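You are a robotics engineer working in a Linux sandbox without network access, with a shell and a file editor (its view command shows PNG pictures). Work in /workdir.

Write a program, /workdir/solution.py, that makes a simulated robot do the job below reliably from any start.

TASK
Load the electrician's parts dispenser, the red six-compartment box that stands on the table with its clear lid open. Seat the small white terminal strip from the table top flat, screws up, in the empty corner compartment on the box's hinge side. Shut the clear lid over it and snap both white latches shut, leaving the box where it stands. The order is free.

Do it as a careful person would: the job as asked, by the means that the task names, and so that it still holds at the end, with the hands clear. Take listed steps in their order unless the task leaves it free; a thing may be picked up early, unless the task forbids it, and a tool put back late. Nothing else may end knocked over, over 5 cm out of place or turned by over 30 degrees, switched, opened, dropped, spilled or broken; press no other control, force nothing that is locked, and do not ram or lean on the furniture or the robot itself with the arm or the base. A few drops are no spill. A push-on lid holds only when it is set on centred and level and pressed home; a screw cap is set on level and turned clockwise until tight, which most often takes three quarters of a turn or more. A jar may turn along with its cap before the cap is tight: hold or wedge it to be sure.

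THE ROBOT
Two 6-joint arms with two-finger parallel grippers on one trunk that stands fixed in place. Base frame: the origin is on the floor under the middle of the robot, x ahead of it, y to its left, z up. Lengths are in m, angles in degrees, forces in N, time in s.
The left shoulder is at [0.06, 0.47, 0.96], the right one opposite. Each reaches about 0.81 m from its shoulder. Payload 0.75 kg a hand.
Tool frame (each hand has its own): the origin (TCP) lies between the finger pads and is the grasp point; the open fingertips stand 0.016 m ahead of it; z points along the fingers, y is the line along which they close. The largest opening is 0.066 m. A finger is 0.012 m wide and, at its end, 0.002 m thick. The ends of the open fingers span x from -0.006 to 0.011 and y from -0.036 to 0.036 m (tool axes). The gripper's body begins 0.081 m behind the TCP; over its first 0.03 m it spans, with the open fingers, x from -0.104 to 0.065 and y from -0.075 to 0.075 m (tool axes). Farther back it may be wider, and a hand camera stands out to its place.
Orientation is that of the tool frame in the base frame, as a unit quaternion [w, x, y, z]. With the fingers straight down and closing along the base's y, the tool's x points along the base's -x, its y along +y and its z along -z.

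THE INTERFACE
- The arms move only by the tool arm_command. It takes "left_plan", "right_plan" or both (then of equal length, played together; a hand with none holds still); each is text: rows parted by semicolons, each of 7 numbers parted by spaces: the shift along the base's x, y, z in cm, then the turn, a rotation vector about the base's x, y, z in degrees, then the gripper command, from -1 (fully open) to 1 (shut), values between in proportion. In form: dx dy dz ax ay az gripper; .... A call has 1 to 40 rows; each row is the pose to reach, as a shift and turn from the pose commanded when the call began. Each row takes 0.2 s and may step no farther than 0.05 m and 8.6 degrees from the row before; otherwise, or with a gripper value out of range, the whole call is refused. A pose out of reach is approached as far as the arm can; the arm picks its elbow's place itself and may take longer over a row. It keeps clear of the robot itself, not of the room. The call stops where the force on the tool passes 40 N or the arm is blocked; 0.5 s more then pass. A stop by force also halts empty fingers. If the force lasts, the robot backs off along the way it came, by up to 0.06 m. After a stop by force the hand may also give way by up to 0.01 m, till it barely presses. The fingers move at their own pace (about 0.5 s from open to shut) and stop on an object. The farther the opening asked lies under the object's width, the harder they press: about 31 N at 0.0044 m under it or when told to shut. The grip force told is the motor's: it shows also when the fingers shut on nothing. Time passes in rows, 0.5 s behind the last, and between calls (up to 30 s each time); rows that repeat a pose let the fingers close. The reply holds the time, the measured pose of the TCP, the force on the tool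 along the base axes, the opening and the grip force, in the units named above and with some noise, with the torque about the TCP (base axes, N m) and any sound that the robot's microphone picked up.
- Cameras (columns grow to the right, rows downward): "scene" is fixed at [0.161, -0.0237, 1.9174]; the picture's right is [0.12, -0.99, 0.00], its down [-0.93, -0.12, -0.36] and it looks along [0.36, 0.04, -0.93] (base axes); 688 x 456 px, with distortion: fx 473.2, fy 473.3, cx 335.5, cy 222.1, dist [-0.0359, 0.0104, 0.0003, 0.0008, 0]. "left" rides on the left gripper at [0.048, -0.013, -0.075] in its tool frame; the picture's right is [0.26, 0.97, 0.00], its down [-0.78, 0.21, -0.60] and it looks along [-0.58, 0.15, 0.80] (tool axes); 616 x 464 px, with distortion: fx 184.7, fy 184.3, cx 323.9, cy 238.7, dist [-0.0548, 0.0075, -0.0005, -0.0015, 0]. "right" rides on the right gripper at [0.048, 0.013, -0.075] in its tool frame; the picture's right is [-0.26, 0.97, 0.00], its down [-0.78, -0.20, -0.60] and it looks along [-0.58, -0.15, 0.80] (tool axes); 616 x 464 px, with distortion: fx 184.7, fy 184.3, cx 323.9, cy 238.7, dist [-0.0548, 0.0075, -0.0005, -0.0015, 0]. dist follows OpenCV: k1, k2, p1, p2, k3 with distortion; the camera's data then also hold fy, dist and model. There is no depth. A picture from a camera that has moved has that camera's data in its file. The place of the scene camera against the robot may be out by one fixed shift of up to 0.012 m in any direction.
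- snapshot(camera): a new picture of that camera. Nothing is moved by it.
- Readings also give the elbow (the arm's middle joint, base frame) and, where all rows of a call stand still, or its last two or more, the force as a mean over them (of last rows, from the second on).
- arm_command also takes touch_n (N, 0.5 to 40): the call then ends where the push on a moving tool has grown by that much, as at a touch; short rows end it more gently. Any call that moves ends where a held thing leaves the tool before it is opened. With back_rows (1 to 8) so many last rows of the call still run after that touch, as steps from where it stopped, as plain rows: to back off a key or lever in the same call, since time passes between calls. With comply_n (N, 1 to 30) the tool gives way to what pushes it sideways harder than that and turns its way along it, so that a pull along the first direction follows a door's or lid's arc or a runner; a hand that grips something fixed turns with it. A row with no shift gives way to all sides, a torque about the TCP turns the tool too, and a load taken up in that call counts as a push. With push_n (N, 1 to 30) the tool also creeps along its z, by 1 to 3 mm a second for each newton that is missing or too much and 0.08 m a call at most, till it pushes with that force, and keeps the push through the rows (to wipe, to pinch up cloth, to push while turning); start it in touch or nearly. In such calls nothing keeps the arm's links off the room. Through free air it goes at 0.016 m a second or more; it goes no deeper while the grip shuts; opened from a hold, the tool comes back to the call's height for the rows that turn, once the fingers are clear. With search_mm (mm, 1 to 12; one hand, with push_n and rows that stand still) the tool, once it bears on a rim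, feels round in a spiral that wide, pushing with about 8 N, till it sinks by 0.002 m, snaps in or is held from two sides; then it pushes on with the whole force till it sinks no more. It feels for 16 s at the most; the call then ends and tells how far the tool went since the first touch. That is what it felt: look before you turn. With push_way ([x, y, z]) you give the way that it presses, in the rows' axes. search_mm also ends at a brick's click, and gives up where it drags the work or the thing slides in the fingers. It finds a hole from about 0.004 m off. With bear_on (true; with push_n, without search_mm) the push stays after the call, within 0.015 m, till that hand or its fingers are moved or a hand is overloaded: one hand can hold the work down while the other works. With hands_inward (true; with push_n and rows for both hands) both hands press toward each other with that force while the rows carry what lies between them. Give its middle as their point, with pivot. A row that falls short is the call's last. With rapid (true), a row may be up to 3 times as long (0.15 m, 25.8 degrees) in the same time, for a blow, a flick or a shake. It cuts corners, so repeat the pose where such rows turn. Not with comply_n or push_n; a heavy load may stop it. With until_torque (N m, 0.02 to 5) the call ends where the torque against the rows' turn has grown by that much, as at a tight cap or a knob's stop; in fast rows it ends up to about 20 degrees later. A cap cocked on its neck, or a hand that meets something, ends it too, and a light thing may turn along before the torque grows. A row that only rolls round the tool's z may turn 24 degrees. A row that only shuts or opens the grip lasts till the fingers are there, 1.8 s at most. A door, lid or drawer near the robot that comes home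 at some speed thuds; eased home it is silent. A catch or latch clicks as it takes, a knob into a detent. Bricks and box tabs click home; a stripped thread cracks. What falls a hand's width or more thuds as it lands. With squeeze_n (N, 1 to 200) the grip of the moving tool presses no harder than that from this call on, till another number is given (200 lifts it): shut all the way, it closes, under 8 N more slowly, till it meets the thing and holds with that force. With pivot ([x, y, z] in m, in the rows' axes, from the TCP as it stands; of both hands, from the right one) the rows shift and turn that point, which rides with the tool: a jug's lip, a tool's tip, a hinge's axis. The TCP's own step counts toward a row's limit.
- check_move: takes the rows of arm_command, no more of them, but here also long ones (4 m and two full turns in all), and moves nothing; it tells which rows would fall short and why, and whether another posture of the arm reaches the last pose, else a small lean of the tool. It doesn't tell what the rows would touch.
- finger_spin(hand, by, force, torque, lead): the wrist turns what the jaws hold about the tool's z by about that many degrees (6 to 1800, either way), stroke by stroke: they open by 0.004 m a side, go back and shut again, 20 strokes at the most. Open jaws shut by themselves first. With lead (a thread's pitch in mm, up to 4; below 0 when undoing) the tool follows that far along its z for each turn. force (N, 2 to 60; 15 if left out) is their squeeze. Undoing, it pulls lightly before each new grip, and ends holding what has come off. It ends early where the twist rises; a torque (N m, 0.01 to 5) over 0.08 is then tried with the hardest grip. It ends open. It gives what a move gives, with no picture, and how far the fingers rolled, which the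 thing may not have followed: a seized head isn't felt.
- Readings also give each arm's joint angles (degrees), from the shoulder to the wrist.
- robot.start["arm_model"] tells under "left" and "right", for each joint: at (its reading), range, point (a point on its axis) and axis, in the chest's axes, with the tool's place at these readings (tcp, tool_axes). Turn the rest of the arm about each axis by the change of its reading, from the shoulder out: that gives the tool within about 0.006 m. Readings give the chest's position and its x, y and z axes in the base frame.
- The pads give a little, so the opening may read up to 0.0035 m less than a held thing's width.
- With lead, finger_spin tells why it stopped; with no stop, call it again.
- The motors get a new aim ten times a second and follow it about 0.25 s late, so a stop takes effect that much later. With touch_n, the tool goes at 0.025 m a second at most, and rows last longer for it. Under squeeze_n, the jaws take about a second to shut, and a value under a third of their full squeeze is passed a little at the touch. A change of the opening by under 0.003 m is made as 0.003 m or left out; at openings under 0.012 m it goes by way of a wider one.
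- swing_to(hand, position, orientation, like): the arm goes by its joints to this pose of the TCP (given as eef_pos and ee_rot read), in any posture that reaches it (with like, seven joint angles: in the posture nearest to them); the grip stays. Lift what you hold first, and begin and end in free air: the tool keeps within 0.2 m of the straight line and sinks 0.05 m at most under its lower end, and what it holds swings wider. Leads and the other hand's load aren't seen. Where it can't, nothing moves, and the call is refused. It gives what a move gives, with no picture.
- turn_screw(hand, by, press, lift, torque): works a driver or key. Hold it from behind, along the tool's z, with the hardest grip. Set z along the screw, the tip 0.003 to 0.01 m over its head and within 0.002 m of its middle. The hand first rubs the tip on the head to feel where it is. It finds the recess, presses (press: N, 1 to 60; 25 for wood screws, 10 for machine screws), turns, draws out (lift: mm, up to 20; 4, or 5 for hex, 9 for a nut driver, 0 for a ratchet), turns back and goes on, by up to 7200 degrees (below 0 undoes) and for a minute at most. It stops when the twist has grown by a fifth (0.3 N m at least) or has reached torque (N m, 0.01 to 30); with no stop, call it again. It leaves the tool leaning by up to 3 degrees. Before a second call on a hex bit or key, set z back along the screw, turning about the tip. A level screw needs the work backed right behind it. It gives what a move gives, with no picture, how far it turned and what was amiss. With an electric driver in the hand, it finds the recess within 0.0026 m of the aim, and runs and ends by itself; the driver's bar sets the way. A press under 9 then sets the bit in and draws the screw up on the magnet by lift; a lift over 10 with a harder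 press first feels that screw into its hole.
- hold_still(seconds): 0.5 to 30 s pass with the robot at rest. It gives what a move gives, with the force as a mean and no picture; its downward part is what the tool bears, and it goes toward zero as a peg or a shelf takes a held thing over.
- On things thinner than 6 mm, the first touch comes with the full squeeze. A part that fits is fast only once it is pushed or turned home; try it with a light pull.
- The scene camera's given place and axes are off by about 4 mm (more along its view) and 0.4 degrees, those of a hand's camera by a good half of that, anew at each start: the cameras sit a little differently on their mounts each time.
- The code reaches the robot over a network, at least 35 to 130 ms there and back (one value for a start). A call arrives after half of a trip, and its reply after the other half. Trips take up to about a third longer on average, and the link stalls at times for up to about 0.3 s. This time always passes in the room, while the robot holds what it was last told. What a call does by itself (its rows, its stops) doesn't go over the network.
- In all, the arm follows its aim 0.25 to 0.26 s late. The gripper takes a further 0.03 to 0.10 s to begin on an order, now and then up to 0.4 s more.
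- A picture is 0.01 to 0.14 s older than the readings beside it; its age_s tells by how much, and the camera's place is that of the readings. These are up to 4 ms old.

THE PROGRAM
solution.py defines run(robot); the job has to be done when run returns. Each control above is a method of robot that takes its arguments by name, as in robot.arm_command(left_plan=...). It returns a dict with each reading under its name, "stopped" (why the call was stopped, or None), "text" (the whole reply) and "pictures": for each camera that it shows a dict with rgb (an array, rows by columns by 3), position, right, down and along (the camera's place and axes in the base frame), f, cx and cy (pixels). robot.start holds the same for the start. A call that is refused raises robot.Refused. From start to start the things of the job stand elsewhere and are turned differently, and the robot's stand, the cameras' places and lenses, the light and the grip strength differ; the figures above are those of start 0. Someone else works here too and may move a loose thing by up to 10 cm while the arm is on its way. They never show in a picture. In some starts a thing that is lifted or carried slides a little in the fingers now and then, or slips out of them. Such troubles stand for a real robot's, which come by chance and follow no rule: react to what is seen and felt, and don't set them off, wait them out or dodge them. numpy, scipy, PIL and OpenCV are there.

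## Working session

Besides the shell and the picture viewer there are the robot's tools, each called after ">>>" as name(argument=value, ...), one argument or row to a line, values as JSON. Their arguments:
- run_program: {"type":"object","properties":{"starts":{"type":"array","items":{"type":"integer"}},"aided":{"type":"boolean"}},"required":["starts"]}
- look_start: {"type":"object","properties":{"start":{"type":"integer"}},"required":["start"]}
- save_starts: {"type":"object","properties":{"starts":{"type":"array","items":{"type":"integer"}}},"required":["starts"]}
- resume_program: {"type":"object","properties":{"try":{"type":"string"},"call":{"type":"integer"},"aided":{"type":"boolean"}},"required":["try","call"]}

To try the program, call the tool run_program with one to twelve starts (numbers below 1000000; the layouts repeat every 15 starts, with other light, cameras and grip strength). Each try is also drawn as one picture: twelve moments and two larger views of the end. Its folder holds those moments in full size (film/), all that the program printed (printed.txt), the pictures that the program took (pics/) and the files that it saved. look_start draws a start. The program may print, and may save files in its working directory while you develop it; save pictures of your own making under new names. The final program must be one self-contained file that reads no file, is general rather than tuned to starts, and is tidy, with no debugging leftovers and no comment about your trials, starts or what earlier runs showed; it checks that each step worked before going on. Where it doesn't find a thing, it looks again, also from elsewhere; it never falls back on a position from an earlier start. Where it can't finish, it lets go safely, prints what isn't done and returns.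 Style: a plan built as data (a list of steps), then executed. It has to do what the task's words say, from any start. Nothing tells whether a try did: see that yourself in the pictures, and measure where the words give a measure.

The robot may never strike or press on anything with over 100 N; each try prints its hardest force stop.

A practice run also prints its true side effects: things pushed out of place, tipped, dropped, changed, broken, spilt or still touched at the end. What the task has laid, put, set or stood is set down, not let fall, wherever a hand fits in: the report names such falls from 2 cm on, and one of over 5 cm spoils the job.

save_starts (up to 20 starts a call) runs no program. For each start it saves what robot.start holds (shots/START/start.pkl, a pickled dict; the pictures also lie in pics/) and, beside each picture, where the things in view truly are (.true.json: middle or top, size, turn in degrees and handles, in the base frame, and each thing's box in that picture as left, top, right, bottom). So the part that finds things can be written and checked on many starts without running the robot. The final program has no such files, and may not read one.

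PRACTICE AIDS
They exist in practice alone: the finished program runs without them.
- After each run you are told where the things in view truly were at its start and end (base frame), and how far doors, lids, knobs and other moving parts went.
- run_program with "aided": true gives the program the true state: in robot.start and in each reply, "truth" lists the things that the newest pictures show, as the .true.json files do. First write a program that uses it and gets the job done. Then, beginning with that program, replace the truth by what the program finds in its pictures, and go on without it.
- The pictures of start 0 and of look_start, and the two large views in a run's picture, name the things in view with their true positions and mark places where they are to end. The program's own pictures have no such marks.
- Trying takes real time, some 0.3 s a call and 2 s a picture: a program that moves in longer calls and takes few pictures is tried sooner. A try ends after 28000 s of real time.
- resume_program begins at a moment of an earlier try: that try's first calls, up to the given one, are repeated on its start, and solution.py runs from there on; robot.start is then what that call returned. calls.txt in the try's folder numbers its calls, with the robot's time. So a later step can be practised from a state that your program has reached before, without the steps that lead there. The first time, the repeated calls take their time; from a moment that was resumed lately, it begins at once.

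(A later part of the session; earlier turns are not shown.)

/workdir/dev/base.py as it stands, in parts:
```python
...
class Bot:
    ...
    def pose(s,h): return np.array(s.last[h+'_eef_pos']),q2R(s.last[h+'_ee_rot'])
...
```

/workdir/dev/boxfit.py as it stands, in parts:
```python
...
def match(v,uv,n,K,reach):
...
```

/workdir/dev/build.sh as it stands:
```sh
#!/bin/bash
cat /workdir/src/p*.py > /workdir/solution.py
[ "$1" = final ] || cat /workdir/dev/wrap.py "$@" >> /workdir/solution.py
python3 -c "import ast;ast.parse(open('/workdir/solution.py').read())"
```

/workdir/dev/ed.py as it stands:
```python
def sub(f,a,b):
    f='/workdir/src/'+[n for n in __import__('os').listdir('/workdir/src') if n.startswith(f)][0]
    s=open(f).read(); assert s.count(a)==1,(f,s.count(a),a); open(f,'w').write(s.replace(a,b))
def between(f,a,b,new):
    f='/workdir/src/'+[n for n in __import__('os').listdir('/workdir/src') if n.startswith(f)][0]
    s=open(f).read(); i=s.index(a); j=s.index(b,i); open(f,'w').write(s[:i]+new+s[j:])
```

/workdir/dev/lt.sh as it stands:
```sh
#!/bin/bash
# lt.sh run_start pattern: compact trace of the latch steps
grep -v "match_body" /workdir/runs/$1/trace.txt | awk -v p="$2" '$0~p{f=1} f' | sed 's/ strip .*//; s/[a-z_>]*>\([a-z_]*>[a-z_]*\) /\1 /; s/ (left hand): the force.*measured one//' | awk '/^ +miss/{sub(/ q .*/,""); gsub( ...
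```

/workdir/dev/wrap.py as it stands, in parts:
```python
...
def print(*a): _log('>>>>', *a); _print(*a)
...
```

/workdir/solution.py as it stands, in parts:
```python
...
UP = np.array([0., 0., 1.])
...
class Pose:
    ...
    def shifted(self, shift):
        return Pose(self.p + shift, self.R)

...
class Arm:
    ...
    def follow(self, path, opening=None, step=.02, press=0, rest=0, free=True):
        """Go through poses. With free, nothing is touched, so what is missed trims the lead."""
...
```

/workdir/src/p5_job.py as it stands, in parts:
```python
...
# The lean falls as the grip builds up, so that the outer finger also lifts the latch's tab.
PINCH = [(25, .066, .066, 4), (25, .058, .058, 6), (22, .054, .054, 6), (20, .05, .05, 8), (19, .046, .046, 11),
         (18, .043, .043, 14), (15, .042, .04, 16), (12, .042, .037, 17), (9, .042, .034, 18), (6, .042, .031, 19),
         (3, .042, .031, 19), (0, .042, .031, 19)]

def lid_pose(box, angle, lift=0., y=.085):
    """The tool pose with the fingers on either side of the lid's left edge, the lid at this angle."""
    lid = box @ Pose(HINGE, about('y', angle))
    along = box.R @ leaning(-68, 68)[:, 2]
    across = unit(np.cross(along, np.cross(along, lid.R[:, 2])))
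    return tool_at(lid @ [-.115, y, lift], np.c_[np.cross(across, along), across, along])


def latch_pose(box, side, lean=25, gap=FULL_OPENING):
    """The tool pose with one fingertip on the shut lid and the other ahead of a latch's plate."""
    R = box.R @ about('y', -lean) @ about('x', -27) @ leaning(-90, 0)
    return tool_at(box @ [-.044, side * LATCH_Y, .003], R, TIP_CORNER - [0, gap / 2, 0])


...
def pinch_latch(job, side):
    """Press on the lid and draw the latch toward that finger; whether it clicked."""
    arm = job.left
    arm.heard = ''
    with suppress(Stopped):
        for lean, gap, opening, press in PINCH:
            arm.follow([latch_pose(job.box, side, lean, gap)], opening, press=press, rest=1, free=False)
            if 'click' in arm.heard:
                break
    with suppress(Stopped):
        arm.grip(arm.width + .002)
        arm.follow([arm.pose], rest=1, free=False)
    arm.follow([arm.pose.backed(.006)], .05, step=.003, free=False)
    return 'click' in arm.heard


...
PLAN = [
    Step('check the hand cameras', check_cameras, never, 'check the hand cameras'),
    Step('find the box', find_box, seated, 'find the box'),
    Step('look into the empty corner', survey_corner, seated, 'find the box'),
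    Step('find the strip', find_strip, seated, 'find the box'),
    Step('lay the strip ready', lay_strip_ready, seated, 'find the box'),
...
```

```bash
cd /workdir; dev/lt.sh 037_start211 snap_latch | cut -c1-190 | grep -v "swing>aim"
```

```text
140 go>follow l 243.8 [0.4753 0.1325 0.9729] w 0.0659 0.1 Fz -1.3  miss [-1.2 -2.3 1.2 -0.1 0.3 -0.5]
 track_box (([-0.4,0.7,0.3,0.,-0.3,0.1]),([222,43]),([6.8,-2.4,-1.])) 0.4s
142 snap_latch>follow l 245.9 [0.4889 0.1234 0.9463] w 0.0659 0.1 Fz 0.2  miss [ 0.8 -1.1 0.1 0.1 -0.1 0. ]
 track_box (([-0.9,-2.6,0.7,-0.,0.,-0.2]),([211,50]),([6.8,-2.4,-1.2])) 0.5s
144 snap_latch>follow l 247.8 [0.4957 0.1147 0.9287] w 0.0659 0.1 Fz 1.3  miss [-0.2 0.5 0.3 -0.4 0.2 0.4]
 track_box (([-0.7,-0.6,-0.3,-0.1,0.2,-0.1]),([197,66]),([6.7,-2.2,-1.3])) 0.5s
146 snap_latch>follow l 249.8 [0.4997 0.1099 0.9264] w 0.0659 0.0 Fz 2.2 | box [0.583 0.172 0.927] [3.2 0. 0.9] ang -0.0,45.6,45.4 miss [ 1.3 -0.9 4.6 -0.2 -0.7 0.1]
147 pinch_latch>follow l 250.8 [0.4994 0.1107 0.926 ] w 0.0659 0.0 Fz 7.1  miss [ 1. -0.1 4.2 0.1 -0.5 -0.5]
148 pinch_latch>follow l 251.8 [0.5013 0.1107 0.9279] w 0.0585 1.3 Fz 9.6 | box [0.581 0.173 0.927] [ 3.2 -0. 0.5] ang -0.0,45.6,42.8 miss [-0.6 0.2 4.3 0. -0.3 -0. ]
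149 pinch_latch>follow l 252.9 [0.5033 0.111 0.93 ] w 0.0548 0.8 Fz 8.4 | box [0.581 0.172 0.927] [3.3 0.1 0.5] ang -0.0,45.6,32.5 miss [-0.5 0.9 3.9 0.1 -0.3 0. ]
150 pinch_latch>follow l 253.9 [0.5052 0.1114 0.9313] w 0.0503 1.0 Fz 10.8 | box [0.581 0.172 0.928] [ 3.3 -0. 0.5] ang -0.0,45.6,22.0 miss [-0.6 1.5 3.4 -0.1 -0.1 -0. ]
151 pinch_latch>follow l 255.0 [0.5068 0.1117 0.9324] w 0.0466 2.0 Fz 12.0 | box [0.581 0.172 0.928] [ 3.3 -0. 0.5] ang -0.0,45.6,7.8 miss [-0.9 2. 3.2 0.1 -0. -0.1]
152 pinch_latch>follow l 256.0 [0.5078 0.112 0.9332] w 0.044 3.6 Fz 14.8 | box [0.581 0.171 0.927] [3.3 0. 0. ] ang -0.0,45.6,7.5 miss [-1.4 2.5 3.1 0.5 0.2 -0.2]
153 pinch_latch>follow l 257.1 [0.5085 0.1124 0.934 ] w 0.0437 12.1 Fz 14.9 | box [0.581 0.171 0.927] [3.3 0. 0. ] ang -0.0,45.6,6.3 miss [-1.6 3. 2.4 0.4 0.2 -0.4]
154 pinch_latch>follow l 258.1 [0.5094 0.1126 0.9352] w 0.0396 8.6 Fz 16.3 click | box [0.581 0.171 0.927] [3.2 0. 0. ] ang -0.0,45.7,-0.0 miss [-1.2 3.4 2.3 0.5 -0.2 -0.5]
155 pinch_latch>grip l 259.6 [0.5086 0.1127 0.9349] w 0.0429 1.2 Fz 17.5 | box [0.581 0.172 0.927] [ 3.2 -0. 0.5] ang -0.0,45.7,0.0
156 pinch_latch>follow l 260.8 [0.5094 0.1117 0.9354] w 0.0425 0.1 Fz 2.4 | box [0.581 0.172 0.927] [3.2 0.1 0.5] ang -0.0,45.7,0.0 miss [ 0.8 -1. 0.5 -0.2 0.2 0.3]
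157 pinch_latch>follow l 262.0 [0.5087 0.1151 0.9391] w 0.0503 0.1 Fz -2.3 | box [0.582 0.172 0.927] [ 3.2 -0. 0.5] ang -0.0,45.7,0.0 miss [ 0.5 1.3 -1.8 0.2 0.5 0.3]
158 ease>follow l 263.9 [0.4997 0.1329 0.9774] w 0.0503 0.1 Fz -4.3  miss [-0.2 2.3 -3. 0.5 0.5 0.4]
 track_box (([2.3,5.6,-3.,0.5,0.1,0.7]),([186,68]),([7.2,-2.,-0.5])) 0.6s
163 go>follow l 271.1 [0.4788 0.2593 0.9857] w 0.0659 0.0 Fz 4.6  miss [ 0.7 -0.3 0.8 -0.2 -0.4 -0.1]
 track_box (([-5.5,-2.4,-7.6,-0.,0.8,-0.8]),([234,51]),([7.2,-1.3,-1.4])) 0.5s
165 snap_latch>follow l 273.3 [0.4866 0.2484 0.9533] w 0.0659 0.1 Fz 6.4  miss [ 0.4 0.6 0.2 -0.1 -0.2 0.3]
 track_box (([-1.4,-2.8,0.9,-0.2,-0.1,-0.2]),([221,36]),([7.,-1.4,-1.6])) 0.3s
167 snap_latch>follow l 275.1 [0.4927 0.2374 0.9337] w 0.0659 0.0 Fz 0.6  miss [-0.8 -0.1 -1.3 0.4 0.1 -0.1]
 track_box (([-0.5,-1.6,0.3,-0.,0.1,-0.2]),([207,34]),([7.,-1.4,-1.8])) 0.6s
169 snap_latch>follow l 276.9 [0.4963 0.232 0.932 ] w 0.0659 0.1 Fz 3.5 | box [0.584 0.167 0.927] [2.8 0.3 0.5] ang -0.0,45.7,0.0 miss [-0.1 -1.3 3.4 -0.2 -0.2 -0.2]
170 pinch_latch>follow l 278.0 [0.4975 0.2315 0.9314] w 0.0659 0.1 Fz 14.0 | box [0.585 0.167 0.926] [2.3 0.8 0.5] ang -0.0,45.7,0.0 miss [ 1.1 -1.8 2.8 -0.4 -0.6 -0.3]
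171 pinch_latch>follow l 279.0 [0.4985 0.2319 0.9331] w 0.0585 1.2 Fz 8.3 | box [0.583 0.167 0.927] [2.8 0.3 0.5] ang -0.0,45.8,0.0 miss [-1.5 -1.1 2.8 -0. -0.2 -0.4]
172 pinch_latch>follow l 280.0 [0.5005 0.2327 0.9352] w 0.054 1.2 Fz 7.9 | box [0.583 0.167 0.927] [2.8 0.2 0.9] ang -0.0,37.0,0.0 miss [-1.4 0.1 2.4 -0. -0.2 -0.6]
173 pinch_latch>follow l 281.1 [0.5024 0.2326 0.9368] w 0.0503 1.0 Fz 10.6 | box [0.584 0.167 0.927] [2.8 0.2 0.9] ang -0.0,28.4,0.0 miss [-1.5 0.3 2.2 0.1 -0. -0.5]
174 pinch_latch>follow l 282.1 [0.5039 0.2329 0.9376] w 0.047 1.8 Fz 10.8 | box [0.583 0.167 0.927] [2.8 0.3 1.4] ang -0.0,20.9,0.0 miss [-2. 0.8 1.8 -0. 0. -0.6]
175 pinch_latch>follow l 283.2 [0.5053 0.2332 0.9383] w 0.044 2.2 Fz 14.4 | box [0.583 0.166 0.927] [2.8 0.3 0.9] ang -0.0,7.8,0.0 miss [-2.1 1.2 1.6 0.1 -0.1 -0.5]
176 pinch_latch>follow l 284.2 [0.5063 0.2336 0.9397] w 0.0418 5.4 Fz 15.1 | box [0.582 0.167 0.926] [2.3 0.1 1.4] ang -0.0,7.5,0.0 miss [-2. 1.8 1.5 0.3 -0.3 -0.8]
177 pinch_latch>follow l 285.8 [0.5067 0.2338 0.9405] w 0.0411 12.1 Fz 21.9 | box [0.582 0.167 0.926] [2.3 0.1 1.4] ang -0.0,6.6,0.0 miss [-2.1 2.2 1.1 0.1 0.1 -0.4]
178 pinch_latch>follow l 287.3 [0.5062 0.2338 0.9415] w 0.0381 12.0 Fz 17.5 | box [0.582 0.166 0.926] [2.3 0.5 1.4] ang -0.0,6.5,0.0 miss [-3.1 2.4 0.8 0.2 0.2 -0.4]
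179 pinch_latch>follow l 288.9 [0.5063 0.2334 0.9426] w 0.034 8.3 Fz 18.7 | box [0.584 0.165 0.926] [2.3 0.4 0.9] ang -0.0,6.6,0.0 miss [-3.7 2.2 0.7 0.3 0.5 -0.5]
180 pinch_latch>follow l 290.4 [0.5073 0.2333 0.9431] w 0.0344 9.1 Fz 18.5 | box [0.584 0.165 0.926] [2.3 0.4 1.4] ang -0.0,6.5,0.0 miss [-3.3 2.2 0.1 0. 0.3 -0.5]
181 pinch_latch>follow l 291.5 [0.5082 0.2331 0.9439] w 0.0344 10.1 Fz 19.2 | box [0.584 0.165 0.926] [2.3 0.5 1.4] ang -0.0,6.4,0.0 miss [-3.2 2.2 -0.3 0.3 0.2 -0.5]
182 pinch_latch>grip l 293.5 [0.5087 0.2313 0.9434] w 0.0359 0.0 Fz 20.0 | box [0.587 0.164 0.926] [2.3 0.5 1.9] ang -0.0,7.8,0.0
183 pinch_latch>follow l 294.8 [0.5096 0.2308 0.9441] w 0.0359 0.1 Fz 0.9 | box [0.587 0.164 0.926] [2.3 0.4 1.9] ang -0.0,7.8,0.0 miss [ 0.9 -0.5 0.7 -0.3 0.1 0.7]
184 pinch_latch>follow l 296.0 [0.5093 0.2335 0.948 ] w 0.05 0.1 Fz -6.5 | box [0.588 0.162 0.927] [2.8 0.2 1.4] ang -0.0,7.8,0.0 miss [-0.3 0.6 -1.7 0.1 0.2 -0. ]
185 ease>follow l 297.8 [0.5082 0.2498 0.9877] w 0.05 0.1 Fz -7.8  miss [-1.2 0.9 -2.6 0.6 0.3 0.1]
 track_box (([11.,1.5,-6.3,0.2,0.4,2.5]),([174,28]),([7.2,-0.9,0.7])) 0.5s
> Could not snap the left latch: the latch has not taken.
187 ease>follow l 301.1 [0.5084 0.2748 1.0513] w 0.05 0.1 Fz -7.1  miss [-0.2 1.7 -2.4 0.3 0.7 0. ]
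194 go>follow l 312.1 [0.478 0.1324 0.9669] w 0.0659 0.1 Fz 6.1  miss [-0.6 0. -0.2 -0.2 0.3 0. ]
 track_box (([1.5,-8.7,14.2,-1.1,-1.3,-0.9]),([210,61]),([6.1,-2.2,-0.1])) 0.6s
196 go>follow l 314.7 [0.484 0.245 0.9862] w 0.0659 0.1 Fz -1.4  miss [ 1.5 -1. 1.9 0.2 -0. -0. ]
 track_box (([-3.8,1.6,-8.9,0.4,0.7,-0.2]),([220,69]),([6.4,-1.5,-0.4])) 0.5s
198 snap_latch>follow l 317.1 [0.4899 0.2371 0.9495] w 0.0659 0.1 Fz 4.4  miss [-1.7 0.3 -2.3 0.5 0.2 -0.3]
 track_box (([-1.8,-2.,0.6,0.2,0.,-0.1]),([202,55]),([6.6,-1.5,-0.5])) 0.5s
200 snap_latch>follow l 319.0 [0.4984 0.2267 0.9356] w 0.0659 0.0 Fz 0.3  miss [-0.3 -0.2 1.5 -0.3 0.2 0. ]
 track_box (([-0.8,-1.4,-0.1,-0.1,0.1,-0.1]),([199,50]),([6.5,-1.4,-0.6])) 0.5s
202 snap_latch>follow l 321.0 [0.5022 0.2226 0.93 ] w 0.0659 0.1 Fz 3.0 | box [0.59 0.159 0.925] [2.3 0. 1.4] ang -0.0,7.8,0.0 miss [ 1. -0.3 2.8 -0.4 -0.2 0.4]
203 pinch_latch>follow l 322.1 [0.5031 0.2222 0.9296] w 0.0659 0.0 Fz 6.7 | box [0.59 0.16 0.925] [2.3 0. 1.8] ang -0.0,7.8,0.0 miss [ 1.9 -0.7 2.4 0.1 -0.8 -0.5]
204 pinch_latch>follow l 323.1 [0.5046 0.2218 0.931 ] w 0.0585 1.3 Fz 8.6 | box [0.589 0.159 0.926] [2.3 0. 2.3] ang -0.0,7.8,0.0 miss [-0.1 -0.8 2.1 0. -0.3 -0.3]
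205 pinch_latch>follow l 324.1 [0.5064 0.2227 0.9332] w 0.0548 0.6 Fz 8.4 | box [0.589 0.159 0.926] [2.3 0. 2.3] ang -0.0,7.8,0.0 miss [-0.3 0.4 1.8 -0.2 -0. 0.1]
206 pinch_latch>follow l 325.1 [0.5083 0.2228 0.9346] w 0.0503 1.1 Fz 9.6 | box [0.589 0.159 0.925] [2.3 0.5 1.9] ang -0.0,7.8,0.0 miss [-0.4 0.7 1.4 -0. -0.2 -0.2]
207 pinch_latch>follow l 326.2 [0.5096 0.2232 0.936 ] w 0.0466 1.4 Fz 11.3 | box [0.588 0.159 0.925] [2.3 0.5 2.3] ang -0.0,7.8,0.0 miss [-1. 1.3 1.6 0.3 0. -0.1]
208 pinch_latch>follow l 327.2 [0.511 0.2235 0.9366] w 0.0437 2.6 Fz 14.5 | box [0.588 0.159 0.925] [2.3 0.4 2.3] ang -0.0,7.8,0.0 miss [-1.1 1.7 1.2 -0.2 0. 0. ]
209 pinch_latch>follow l 328.8 [0.5118 0.224 0.9375] w 0.0429 9.7 Fz 15.3 | box [0.588 0.159 0.925] [1.8 0.6 2.3] ang -0.0,6.8,0.0 miss [-1.2 2.4 0.7 0.4 -0.2 -0.3]
210 pinch_latch>follow l 329.8 [0.5136 0.2251 0.9387] w 0.0425 16.9 Fz 15.9 | box [0.589 0.16 0.925] [0.9 2.3 2.8] ang -0.0,6.0,0.0 miss [ 0.1 3.6 0.6 0. -0.2 0.2]
211 pinch_latch>follow l 331.4 [0.5131 0.2245 0.9398] w 0.0396 17.9 Fz 16.3 | box [0.59 0.159 0.925] [0.9 1.9 2.3] ang -0.0,5.8,0.0 miss [-1. 3.2 0.5 0.3 0.1 -0. ]
212 pinch_latch>follow l 332.4 [0.5127 0.2237 0.9352] w 0.0311 0.0 Fz 6.5 stopped in row 2 click | box [0.593 0.156 0.922] [-0. 0.2 0.9] ang -0.0,0.0,0.0
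213 relax>aim_at l 333.3 [0.5128 0.2237 0.9353] w 0.0311 0.1 Fz 3.6 
214 pinch_latch>grip l 334.7 [0.5129 0.2237 0.9354] w 0.034 0.0 Fz 0.6 | box [0.593 0.156 0.922] [-0. 0.2 0.5] ang -0.0,0.0,0.0
215 pinch_latch>follow l 335.7 [0.513 0.2238 0.9355] w 0.034 0.0 Fz 1.1  miss [0.1 0.1 0.1 0. 0. 0. ]
216 pinch_latch>follow l 336.8 [0.5131 0.2272 0.9404] w 0.05 0.0 Fz -5.1  miss [ 0.9 1.3 -0.7 0.1 0.3 0.3]
217 ease>follow l 338.6 [0.5082 0.2452 0.9823] w 0.05 0.1 Fz -8.6  miss [ 0.6 2.4 0.1 -0.2 0.2 0.4]
 track_box (([8.9,2.9,-9.5,-2.2,0.6,0.2]),([238,41]),([4.3,-0.9,-0.4])) 0.4s
219 ease>follow l 341.6 [0.4998 0.2717 1.0477] w 0.05 0.0 Fz -9.0  miss [0. 2. 0.4 0.3 0.1 0.5]
> Done: the
```

View /workdir/runs/037_start211/film.png

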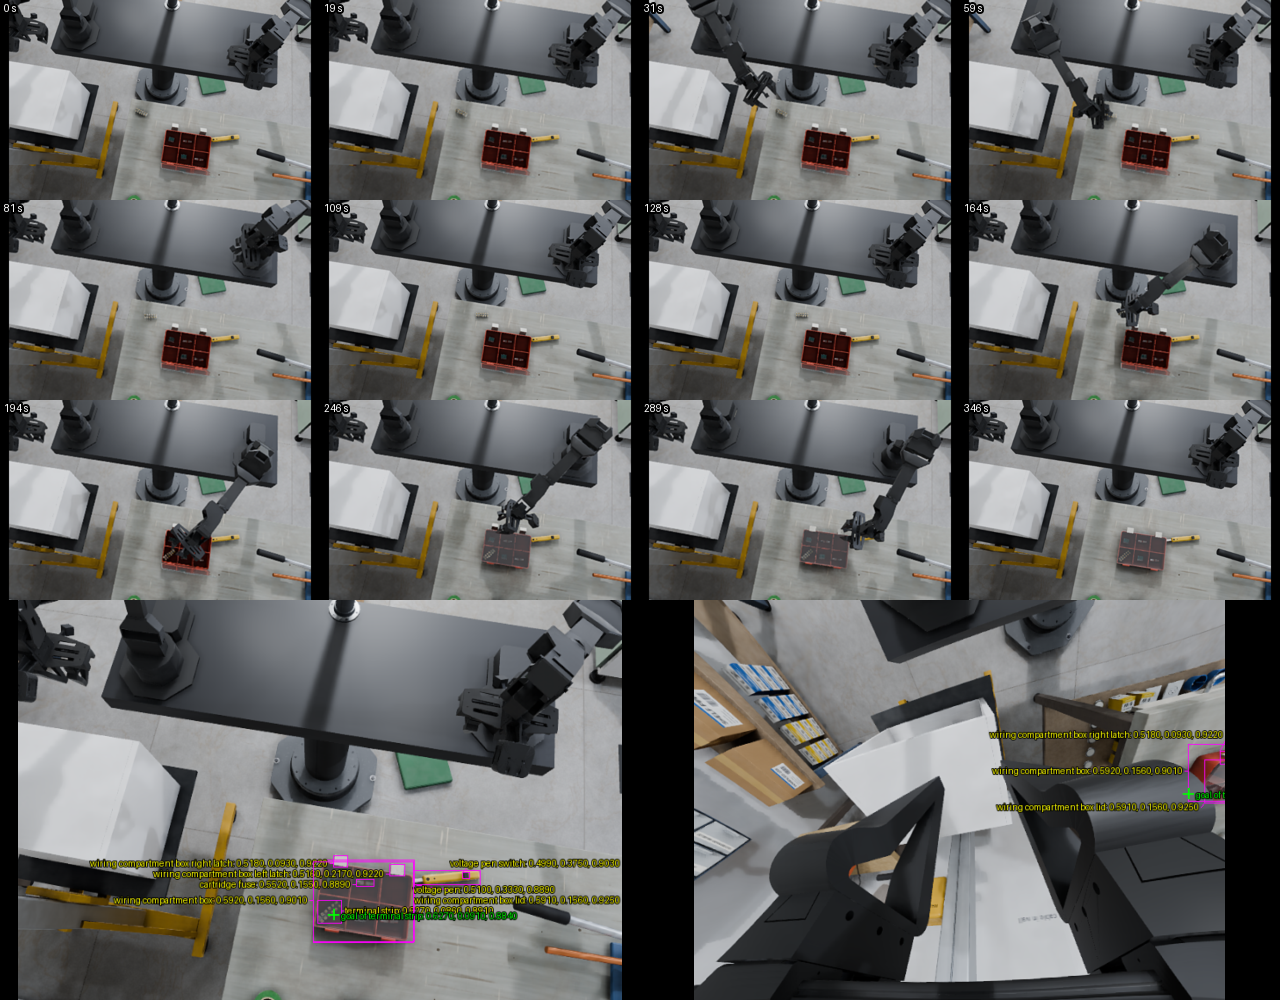

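```bash
cd /workdir; grep -l "latch has not taken" runs/02[5-9]*/printed.txt runs/03*/printed.txt | while read f; do echo $f $(grep -c "left latch: " $f) $(grep -c "right latch: " $f); done; ls -d runs/02[5-9]* runs/03* | wc -l
python3 - <<'E'
import glob,re
for f in sorted(glob.glob('/workdir/runs/0[23][0-9]_start*/trace.txt')):
    if int(f.split('/')[3][:3])<29: continue
    L=[l for l in open(f) if re.match(r'\d+ \S*pinch_latch>follow',l)]
    out=[];n=0
    for l in L:
        m=re.search(r' w (\S+) (\S+) Fz (\S+)',l); w,g,fz=map(float,m.groups())
        if w>.064: n=0; gm=0
        n+=1; gm=max(gm,g)
        if 'click' in l or n==12: out.append(f"{'ok' if 'click' in l else 'MISS'} n{n} w{w*1e3:.0f} g{gm:.0f} F{fz:.0f}{' STOP' if 'stopped' in l else ''}"); n=99
    print(f.split('/')[3],' | '.join(out))
E
```

```text
runs/027_start122/printed.txt 1 0
runs/029_start126/printed.txt 1 0
runs/033_start146/printed.txt 1 0
runs/036_start210/printed.txt 1 0
runs/036_start211/printed.txt 2 0
runs/037_start211/printed.txt 1 0
67
029_start111 ok n9 w37 g13 F24 | ok n8 w40 g9 F15
029_start117 ok n8 w40 g10 F17 | ok n9 w39 g17 F18
029_start119 ok n9 w38 g16 F19 | ok n9 w37 g13 F18
029_start124 ok n9 w38 g13 F17 | ok n9 w39 g14 F18
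029_start125 
029_start126 ok n11 w39 g21 F16 | MISS n12 w41 g20 F14 | ok n9 w43 g21 F14
029_start127 ok n9 w39 g18 F16 | ok n9 w37 g13 F18
029_start128 ok n9 w37 g11 F21 | ok n9 w38 g11 F21
030_start130 
030_start132 
031_start133 
031_start136 
031_start139 
032_start141 ok n8 w40 g13 F17 | ok n8 w40 g11 F19
032_start142 ok n9 w38 g17 F19 | ok n9 w39 g18 F18
032_start144 ok n7 w43 g7 F15
033_start125 ok n9 w39 g17 F18 | ok n9 w38 g12 F18
033_start141 ok n8 w40 g13 F17 | ok n9 w39 g18 F14
033_start144 ok n8 w40 g9 F16 | ok n9 w39 g15 F17
033_start145 ok n8 w41 g11 F16 | ok n9 w38 g14 F16
033_start146 ok n8 w40 g9 F17 | MISS n12 w36 g17 F20 | ok n9 w37 g14 F21
033_start147 ok n8 w40 g9 F15 | ok n9 w38 g17 F17
033_start148 ok n8 w41 g12 F17 | ok n9 w38 g15 F19
033_start149 ok n9 w39 g18 F18 | ok n9 w37 g12 F16
034_start145 
035_start129 ok n9 w38 g16 F18 | ok n8 w40 g10 F15
035_start131 ok n9 w38 g14 F17 | ok n9 w38 g12 F18
035_start134 ok n9 w39 g12 F18 | ok n9 w39 g11 F19
035_start135 ok n8 w40 g9 F20 | ok n9 w38 g13 F20
035_start137 ok n9 w38 g10 F17 | ok n9 w39 g12 F18
035_start138 ok n8 w39 g8 F15 | ok n8 w40 g12 F15
035_start143 ok n9 w38 g10 F30 | ok n10 w38 g18 F22
035_start145 ok n9 w39 g18 F20 | ok n8 w40 g12 F15
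037_start203 ok n9 w38 g12 F22 | ok n10 w36 g16 F24
037_start210 ok n8 w40 g9 F16 | ok n10 w36 g28 F24
037_start211 ok n8 w40 g12 F16 | MISS n12 w34 g12 F19 | ok n10 w31 g18 F6 STOP
```

```bash
cd /workdir; for r in 029_start126 033_start146; do echo $r; dev/lt.sh $r snap_latch | grep "pinch_latch>follow" | sed 's/pinch_latch>follow l [0-9.]* \[[^]]*\]//' | awk '$3<0.0475' | cut -c1-150; done
```

```text
029_start126
139  w 0.0442 3.7 Fz 12.9 | box [0.529 0.119 0.927] [2.8 0.2 0.9] ang -0.0,45.7,7.8 miss [-1.6 -0.4 2. 0.1 0.1 -0.3]
140  w 0.0438 9.0 Fz 14.9 | box [0.529 0.119 0.927] [2.8 0.2 0.9] ang -0.0,45.7,6.9 miss [-1.7 0.3 1.1 0. -0.3 -0.5]
141  w 0.0434 13.2 Fz 14.8 | box [0.529 0.119 0.927] [2.8 0.2 0.9] ang -0.0,45.7,6.3 miss [-1.5 0.3 0.7 0.4 -0. -0.7]
142  w 0.0429 20.8 Fz 14.6 | box [0.529 0.119 0.927] [2.8 0.2 0.9] ang -0.0,45.7,5.1 miss [-1. 0.7 0.2 0.1 -0. -0.6]
143  w 0.0429 20.9 Fz 15.7  miss [-1. 1. -0.4 0.2 -0.6 -0.7]
144  w 0.0394 18.1 Fz 16.5 click | box [0.528 0.119 0.927] [2.8 0.2 0.9] ang -0.0,45.7,-0.0 miss [-0.9 1.2 -0.8 0.2 -0.2 -0.8]
146  w 0.0413 0.0 Fz -1.3 | box [0.529 0.119 0.927] [3.2 0. 1.4] ang -0.0,45.7,0.0 miss [ 2.2 -1.8 1.6 -0.2 0.3 1.2]
164  w 0.047 3.0 Fz 10.8 | box [0.529 0.117 0.926] [2.3 0.5 1.4] ang -0.0,15.6,0.0 miss [-2.2 -1.3 -0.7 0.1 0.1 -0.4]
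165  w 0.0446 3.3 Fz 14.1 | box [0.529 0.117 0.926] [2.3 0.4 1.4] ang -0.0,7.8,0.0 miss [-2.5 -1. -1.3 -0.4 0.6 -0.1]
166  w 0.0437 8.3 Fz 14.3 | box [0.529 0.118 0.926] [2.3 0.4 1.9] ang -0.0,6.9,0.0 miss [-2.4 -0.9 -1.9 0.1 0.5 -0.5]
167  w 0.0432 12.8 Fz 16.0 | box [0.528 0.117 0.926] [2.3 0.5 1.4] ang -0.0,6.2,0.0 miss [-2.6 -0.5 -2.6 -0.2 0.5 -0.6]
168  w 0.0424 20.0 Fz 16.4 | box [0.529 0.119 0.926] [0.9 2.3 1.9] ang -0.0,5.3,0.0 miss [-1.1 0.4 -2.5 0.1 0.2 -0.7]
169  w 0.0422 19.2 Fz 15.1 | box [0.528 0.119 0.926] [1.8 0.6 1.9] ang -0.0,5.2,0.0 miss [-2.7 0.2 -3.6 -0.1 0.3 -1. ]
170  w 0.0419 19.6 Fz 14.5 | box [0.529 0.118 0.926] [0.9 2.3 1.4] ang -0.0,5.1,0.0 miss [-2.1 0.8 -3.8 0.2 0.2 -0.8]
171  w 0.0414 18.6 Fz 14.0 | box [0.529 0.118 0.926] [1.4 2.5 1.4] ang -0.0,4.9,0.0 miss [-2. 0.9 -4.2 0.3 0. -1.1]
173  w 0.0438 0.3 Fz -0.9 | box [0.53 0.118 0.926] [2.3 0.5 1.9] ang -0.0,7.8,0.0 miss [ 1.5 0. 1.2 -0.3 0.2 0.6]
197  w 0.0472 3.4 Fz 9.8 | box [0.528 0.115 0.926] [2.3 0. 2.8] ang -0.0,7.7,0.0 miss [-2.9 -0.2 -2.5 0.3 0.3 -0.5]
198  w 0.0466 8.9 Fz 14.6 | box [0.529 0.115 0.925] [1.8 1.5 2.8] ang -0.0,6.9,0.0 miss [-3.3 0.3 -2.9 0.3 0.7 -0.6]
199  w 0.045 12.0 Fz 12.8 | box [0.53 0.116 0.926] [-0.1 3.5 2.8] ang -0.0,6.4,0.0 miss [-2.3 1.7 -3.4 0.1 0.4 -0.7]
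200  w 0.0446 21.0 Fz 12.7 | box [0.53 0.116 0.926] [-0.1 3.8 2.8] ang -0.0,4.9,0.0 miss [-2.2 2. -3.6 0.4 -0.1 -1. ]
201  w 0.0429 20.0 Fz 14.4 click | box [0.529 0.116 0.926] [-0.1 3.5 2.8] ang -0.0,-0.0,0.0 miss [-1.7 2. -4. 0.4 0.4 -1.1]
203  w 0.045 0.0 Fz -1.0 | box [0.53 0.115 0.925] [2.3 0.1 2.8] ang -0.0,0.0,0.0 miss [ 0.7 -0.6 1.2 -0.3 0.3 0.7]
033_start146
131  w 0.0469 1.8 Fz 13.9 | box [0.532 0.119 0.927] [ 3.2 0. -0.5] ang -0.0,45.6,15.1 miss [-3.1 -0.9 3.9 -0.3 -0.1 -0.3]
132  w 0.0437 2.6 Fz 15.4 | box [0.532 0.119 0.928] [ 3.2 -0. -0.5] ang -0.0,45.7,7.8 miss [-3.3 -1. 3.9 -0.1 0. -0.3]
133  w 0.0424 9.1 Fz 16.0 | box [0.531 0.119 0.927] [ 3.2 -0. -0.9] ang -0.0,45.7,6.0 miss [-4.1 -0.6 4.2 -0.2 -0.5 -1.1]
134  w 0.04 8.9 Fz 17.4 click | box [0.531 0.119 0.927] [ 3.2 -0. -0.9] ang -0.0,45.7,-0.0 miss [-3.7 -0.6 4.4 -0.2 -0.5 -1. ]
136  w 0.0428 0.1 Fz 1.3 | box [0.533 0.119 0.927] [ 3.3 -0. -0.5] ang -0.0,45.7,0.0 miss [ 1.2 -0.6 0.9 -0.1 0.1 0.3]
154  w 0.0462 1.9 Fz 12.4 | box [0.536 0.113 0.926] [2.3 0.4 0.9] ang -0.0,20.4,0.0 miss [-2.7 -2. 2.1 0.4 -0.5 -1.2]
155  w 0.0439 2.4 Fz 16.6 | box [0.536 0.113 0.926] [2.3 0.4 0.9] ang -0.0,14.4,0.0 miss [-3.1 -2. 2. 0.2 -0.5 -1.2]
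156  w 0.0413 4.4 Fz 17.1 | box [0.536 0.114 0.926] [2.3 0.4 0.9] ang -0.0,7.6,0.0 miss [-2.7 -1.9 2.4 0.1 -0.3 -1.5]
157  w 0.0406 12.5 Fz 16.9 | box [0.536 0.114 0.926] [2.3 0.4 0.9] ang -0.0,6.5,0.0 miss [-2.8 -2. 2.5 0.4 -0.9 -1.5]
158  w 0.0374 12.4 Fz 21.8 | box [0.536 0.113 0.926] [2.3 0.4 0.9] ang -0.0,6.5,0.0 miss [-4.3 -2.3 2.9 0.4 -0.5 -1.6]
159  w 0.0367 17.0 Fz 19.1 | box [0.536 0.113 0.926] [2.3 0.4 0.9] ang -0.0,5.7,0.0 miss [-4.3 -2.2 2.9 0.1 -0.7 -1.8]
160  w 0.0362 15.0 Fz 19.0 | box [0.536 0.115 0.926] [1.8 1.1 0.9] ang -0.0,5.7,0.0 miss [-4.4 -2. 3.1 0. -1. -1.7]
161  w 0.0362 15.6 Fz 19.6 | box [0.537 0.115 0.926] [1.8 1.4 0.9] ang -0.0,5.6,0.0 miss [-4.1 -1.7 3.5 0.3 -0.8 -1.9]
163  w 0.0382 0.0 Fz 6.5 | box [0.54 0.114 0.926] [1.4 1.3 0.9] ang -0.0,7.8,0.0 miss [ 2.5 -0.4 0.2 -0.2 0. 0.8]
187  w 0.0469 2.6 Fz 11.8 | box [0.544 0.109 0.925] [2.3 0.4 1.4] ang -0.0,7.8,0.0 miss [-2. -0.3 1.8 0.4 -0.3 -0.7]
188  w 0.0438 3.1 Fz 14.6 | box [0.543 0.109 0.925] [1.8 0.3 1.4] ang -0.0,7.8,0.0 miss [-2.5 -0.2 1.8 0.4 -0.6 -0.7]
189  w 0.0421 7.5 Fz 17.0 | box [0.545 0.111 0.925] [0.4 2.1 1.4] ang -0.0,7.2,0.0 miss [-1.4 1. 1.8 0.3 -0.9 -0.9]
190  w 0.0415 14.3 Fz 17.8 | box [0.545 0.111 0.925] [-0. 3.1 1.4] ang -0.0,6.3,0.0 miss [-0.8 1.9 2.3 0.1 -0.8 -1.1]
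191  w 0.0374 12.6 Fz 20.7 click | box [0.543 0.11 0.925] [0.9 1.5 1.4] ang -0.0,-0.0,0.0 miss [-2. 0.8 2.7 0.2 -0.6 -1.1]
193  w 0.0399 0.1 Fz -2.6 | box [0.547 0.11 0.922] [-0. 0.2 2.3] ang -0.0,0.0,0.0 miss [ 1.8 -0.8 0.7 -0.5 0.2 0.7]
```

```bash
cd /workdir/dev; cat ed.py; cat > /tmp/e.py <<'E'
from ed import *
between('p5',"PINCH = [","def lid_pose",'''PINCH = [(25, .066, .066, 4), (25, .058, .058, 6), (22, .054, .054, 8), (20, .05, .05, 10), (19, .046, .046, 13),
         (18, .043, .043, 17), (15, .042, .04, 21), (12, .042, .037, 24), (9, .042, .034, 26), (6, .042, .031, 27),
         (3, .042, .031, 27), (0, .042, .031, 27)]


''')
sub('p5','''    arm.heard = ''
    with suppress(Stopped):
        for lean, gap, opening, press in PINCH:
            arm.follow([latch_pose(job.box, side, lean, gap)], opening, press=press, rest=1, free=False)
''','''    arm.heard, lift = '', 0
    with suppress(Stopped):
        for lean, gap, opening, press in PINCH:
            goal = latch_pose(job.box, side, lean, gap)
            arm.follow([goal.shifted(lift * UP)], opening, press=press, rest=1, free=False)
            lift = arm.pose.p[2] - goal.p[2]
''')
E
PYTHONPATH=. python3 /tmp/e.py; diff src_036/p5_job.py ../src/p5_job.py
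cat > latonly.py <<'E'
PLAN[:] = PLAN[:2] + PLAN[8:]
E
cat > pin.py <<'E'
import glob,re,sys
for f in sorted(glob.glob(f'/workdir/runs/{int(sys.argv[1]):03d}_start*/trace.txt')):
    L=[l for l in open(f) if re.match(r'\d+ \S*pinch_latch>follow',l)]
    out=[];n=0;gm=0
    for l in L:
        m=re.search(r' w (\S+) (\S+) Fz (\S+)',l); w,g,fz=map(float,m.groups())
        if w>.064: n=0; gm=0
        n+=1; gm=max(gm,g)
        if n<50 and ('click' in l or n==12 or 'stopped' in l): out.append(f"{'ok' if 'click' in l else 'MISS'} n{n} w{w*1e3:.0f} g{gm:.0f} F{fz:.0f}{' STOP' if 'stopped' in l else ''}"); n=99
    print(f.split('/')[3],' | '.join(out))
E
./build.sh latonly.py; tail -3 ../solution.py
```

```text
def sub(f,a,b):
    f='/workdir/src/'+[n for n in __import__('os').listdir('/workdir/src') if n.startswith(f)][0]
    s=open(f).read(); assert s.count(a)==1,(f,s.count(a),a); open(f,'w').write(s.replace(a,b))
def between(f,a,b,new):
    f='/workdir/src/'+[n for n in __import__('os').listdir('/workdir/src') if n.startswith(f)][0]
    s=open(f).read(); i=s.index(a); j=s.index(b,i); open(f,'w').write(s[:i]+new+s[j:])
322,324c322,324
< PINCH = [(25, .066, .066, 4), (25, .058, .058, 6), (22, .054, .054, 6), (20, .05, .05, 8), (19, .046, .046, 11),
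<          (18, .043, .043, 14), (15, .042, .04, 16), (12, .042, .037, 17), (9, .042, .034, 18), (6, .042, .031, 19),
<          (3, .042, .031, 19), (0, .042, .031, 19)]
---
> PINCH = [(25, .066, .066, 4), (25, .058, .058, 6), (22, .054, .054, 8), (20, .05, .05, 10), (19, .046, .046, 13),
>          (18, .043, .043, 17), (15, .042, .04, 21), (12, .042, .037, 24), (9, .042, .034, 26), (6, .042, .031, 27),
>          (3, .042, .031, 27), (0, .042, .031, 27)]
379c379
<     arm.heard = ''
---
>     arm.heard, lift = '', 0
382c382,384
<             arm.follow([latch_pose(job.box, side, lean, gap)], opening, press=press, rest=1, free=False)
---
>             goal = latch_pose(job.box, side, lean, gap)
>             arm.follow([goal.shifted(lift * UP)], opening, press=press, rest=1, free=False)
>             lift = arm.pose.p[2] - goal.p[2]
    except Exception: print(traceback.format_exc()[-700:])
    finally: pickle.dump(LOG, open('log.pkl', 'wb'))
PLAN[:] = PLAN[:2] + PLAN[8:]
```

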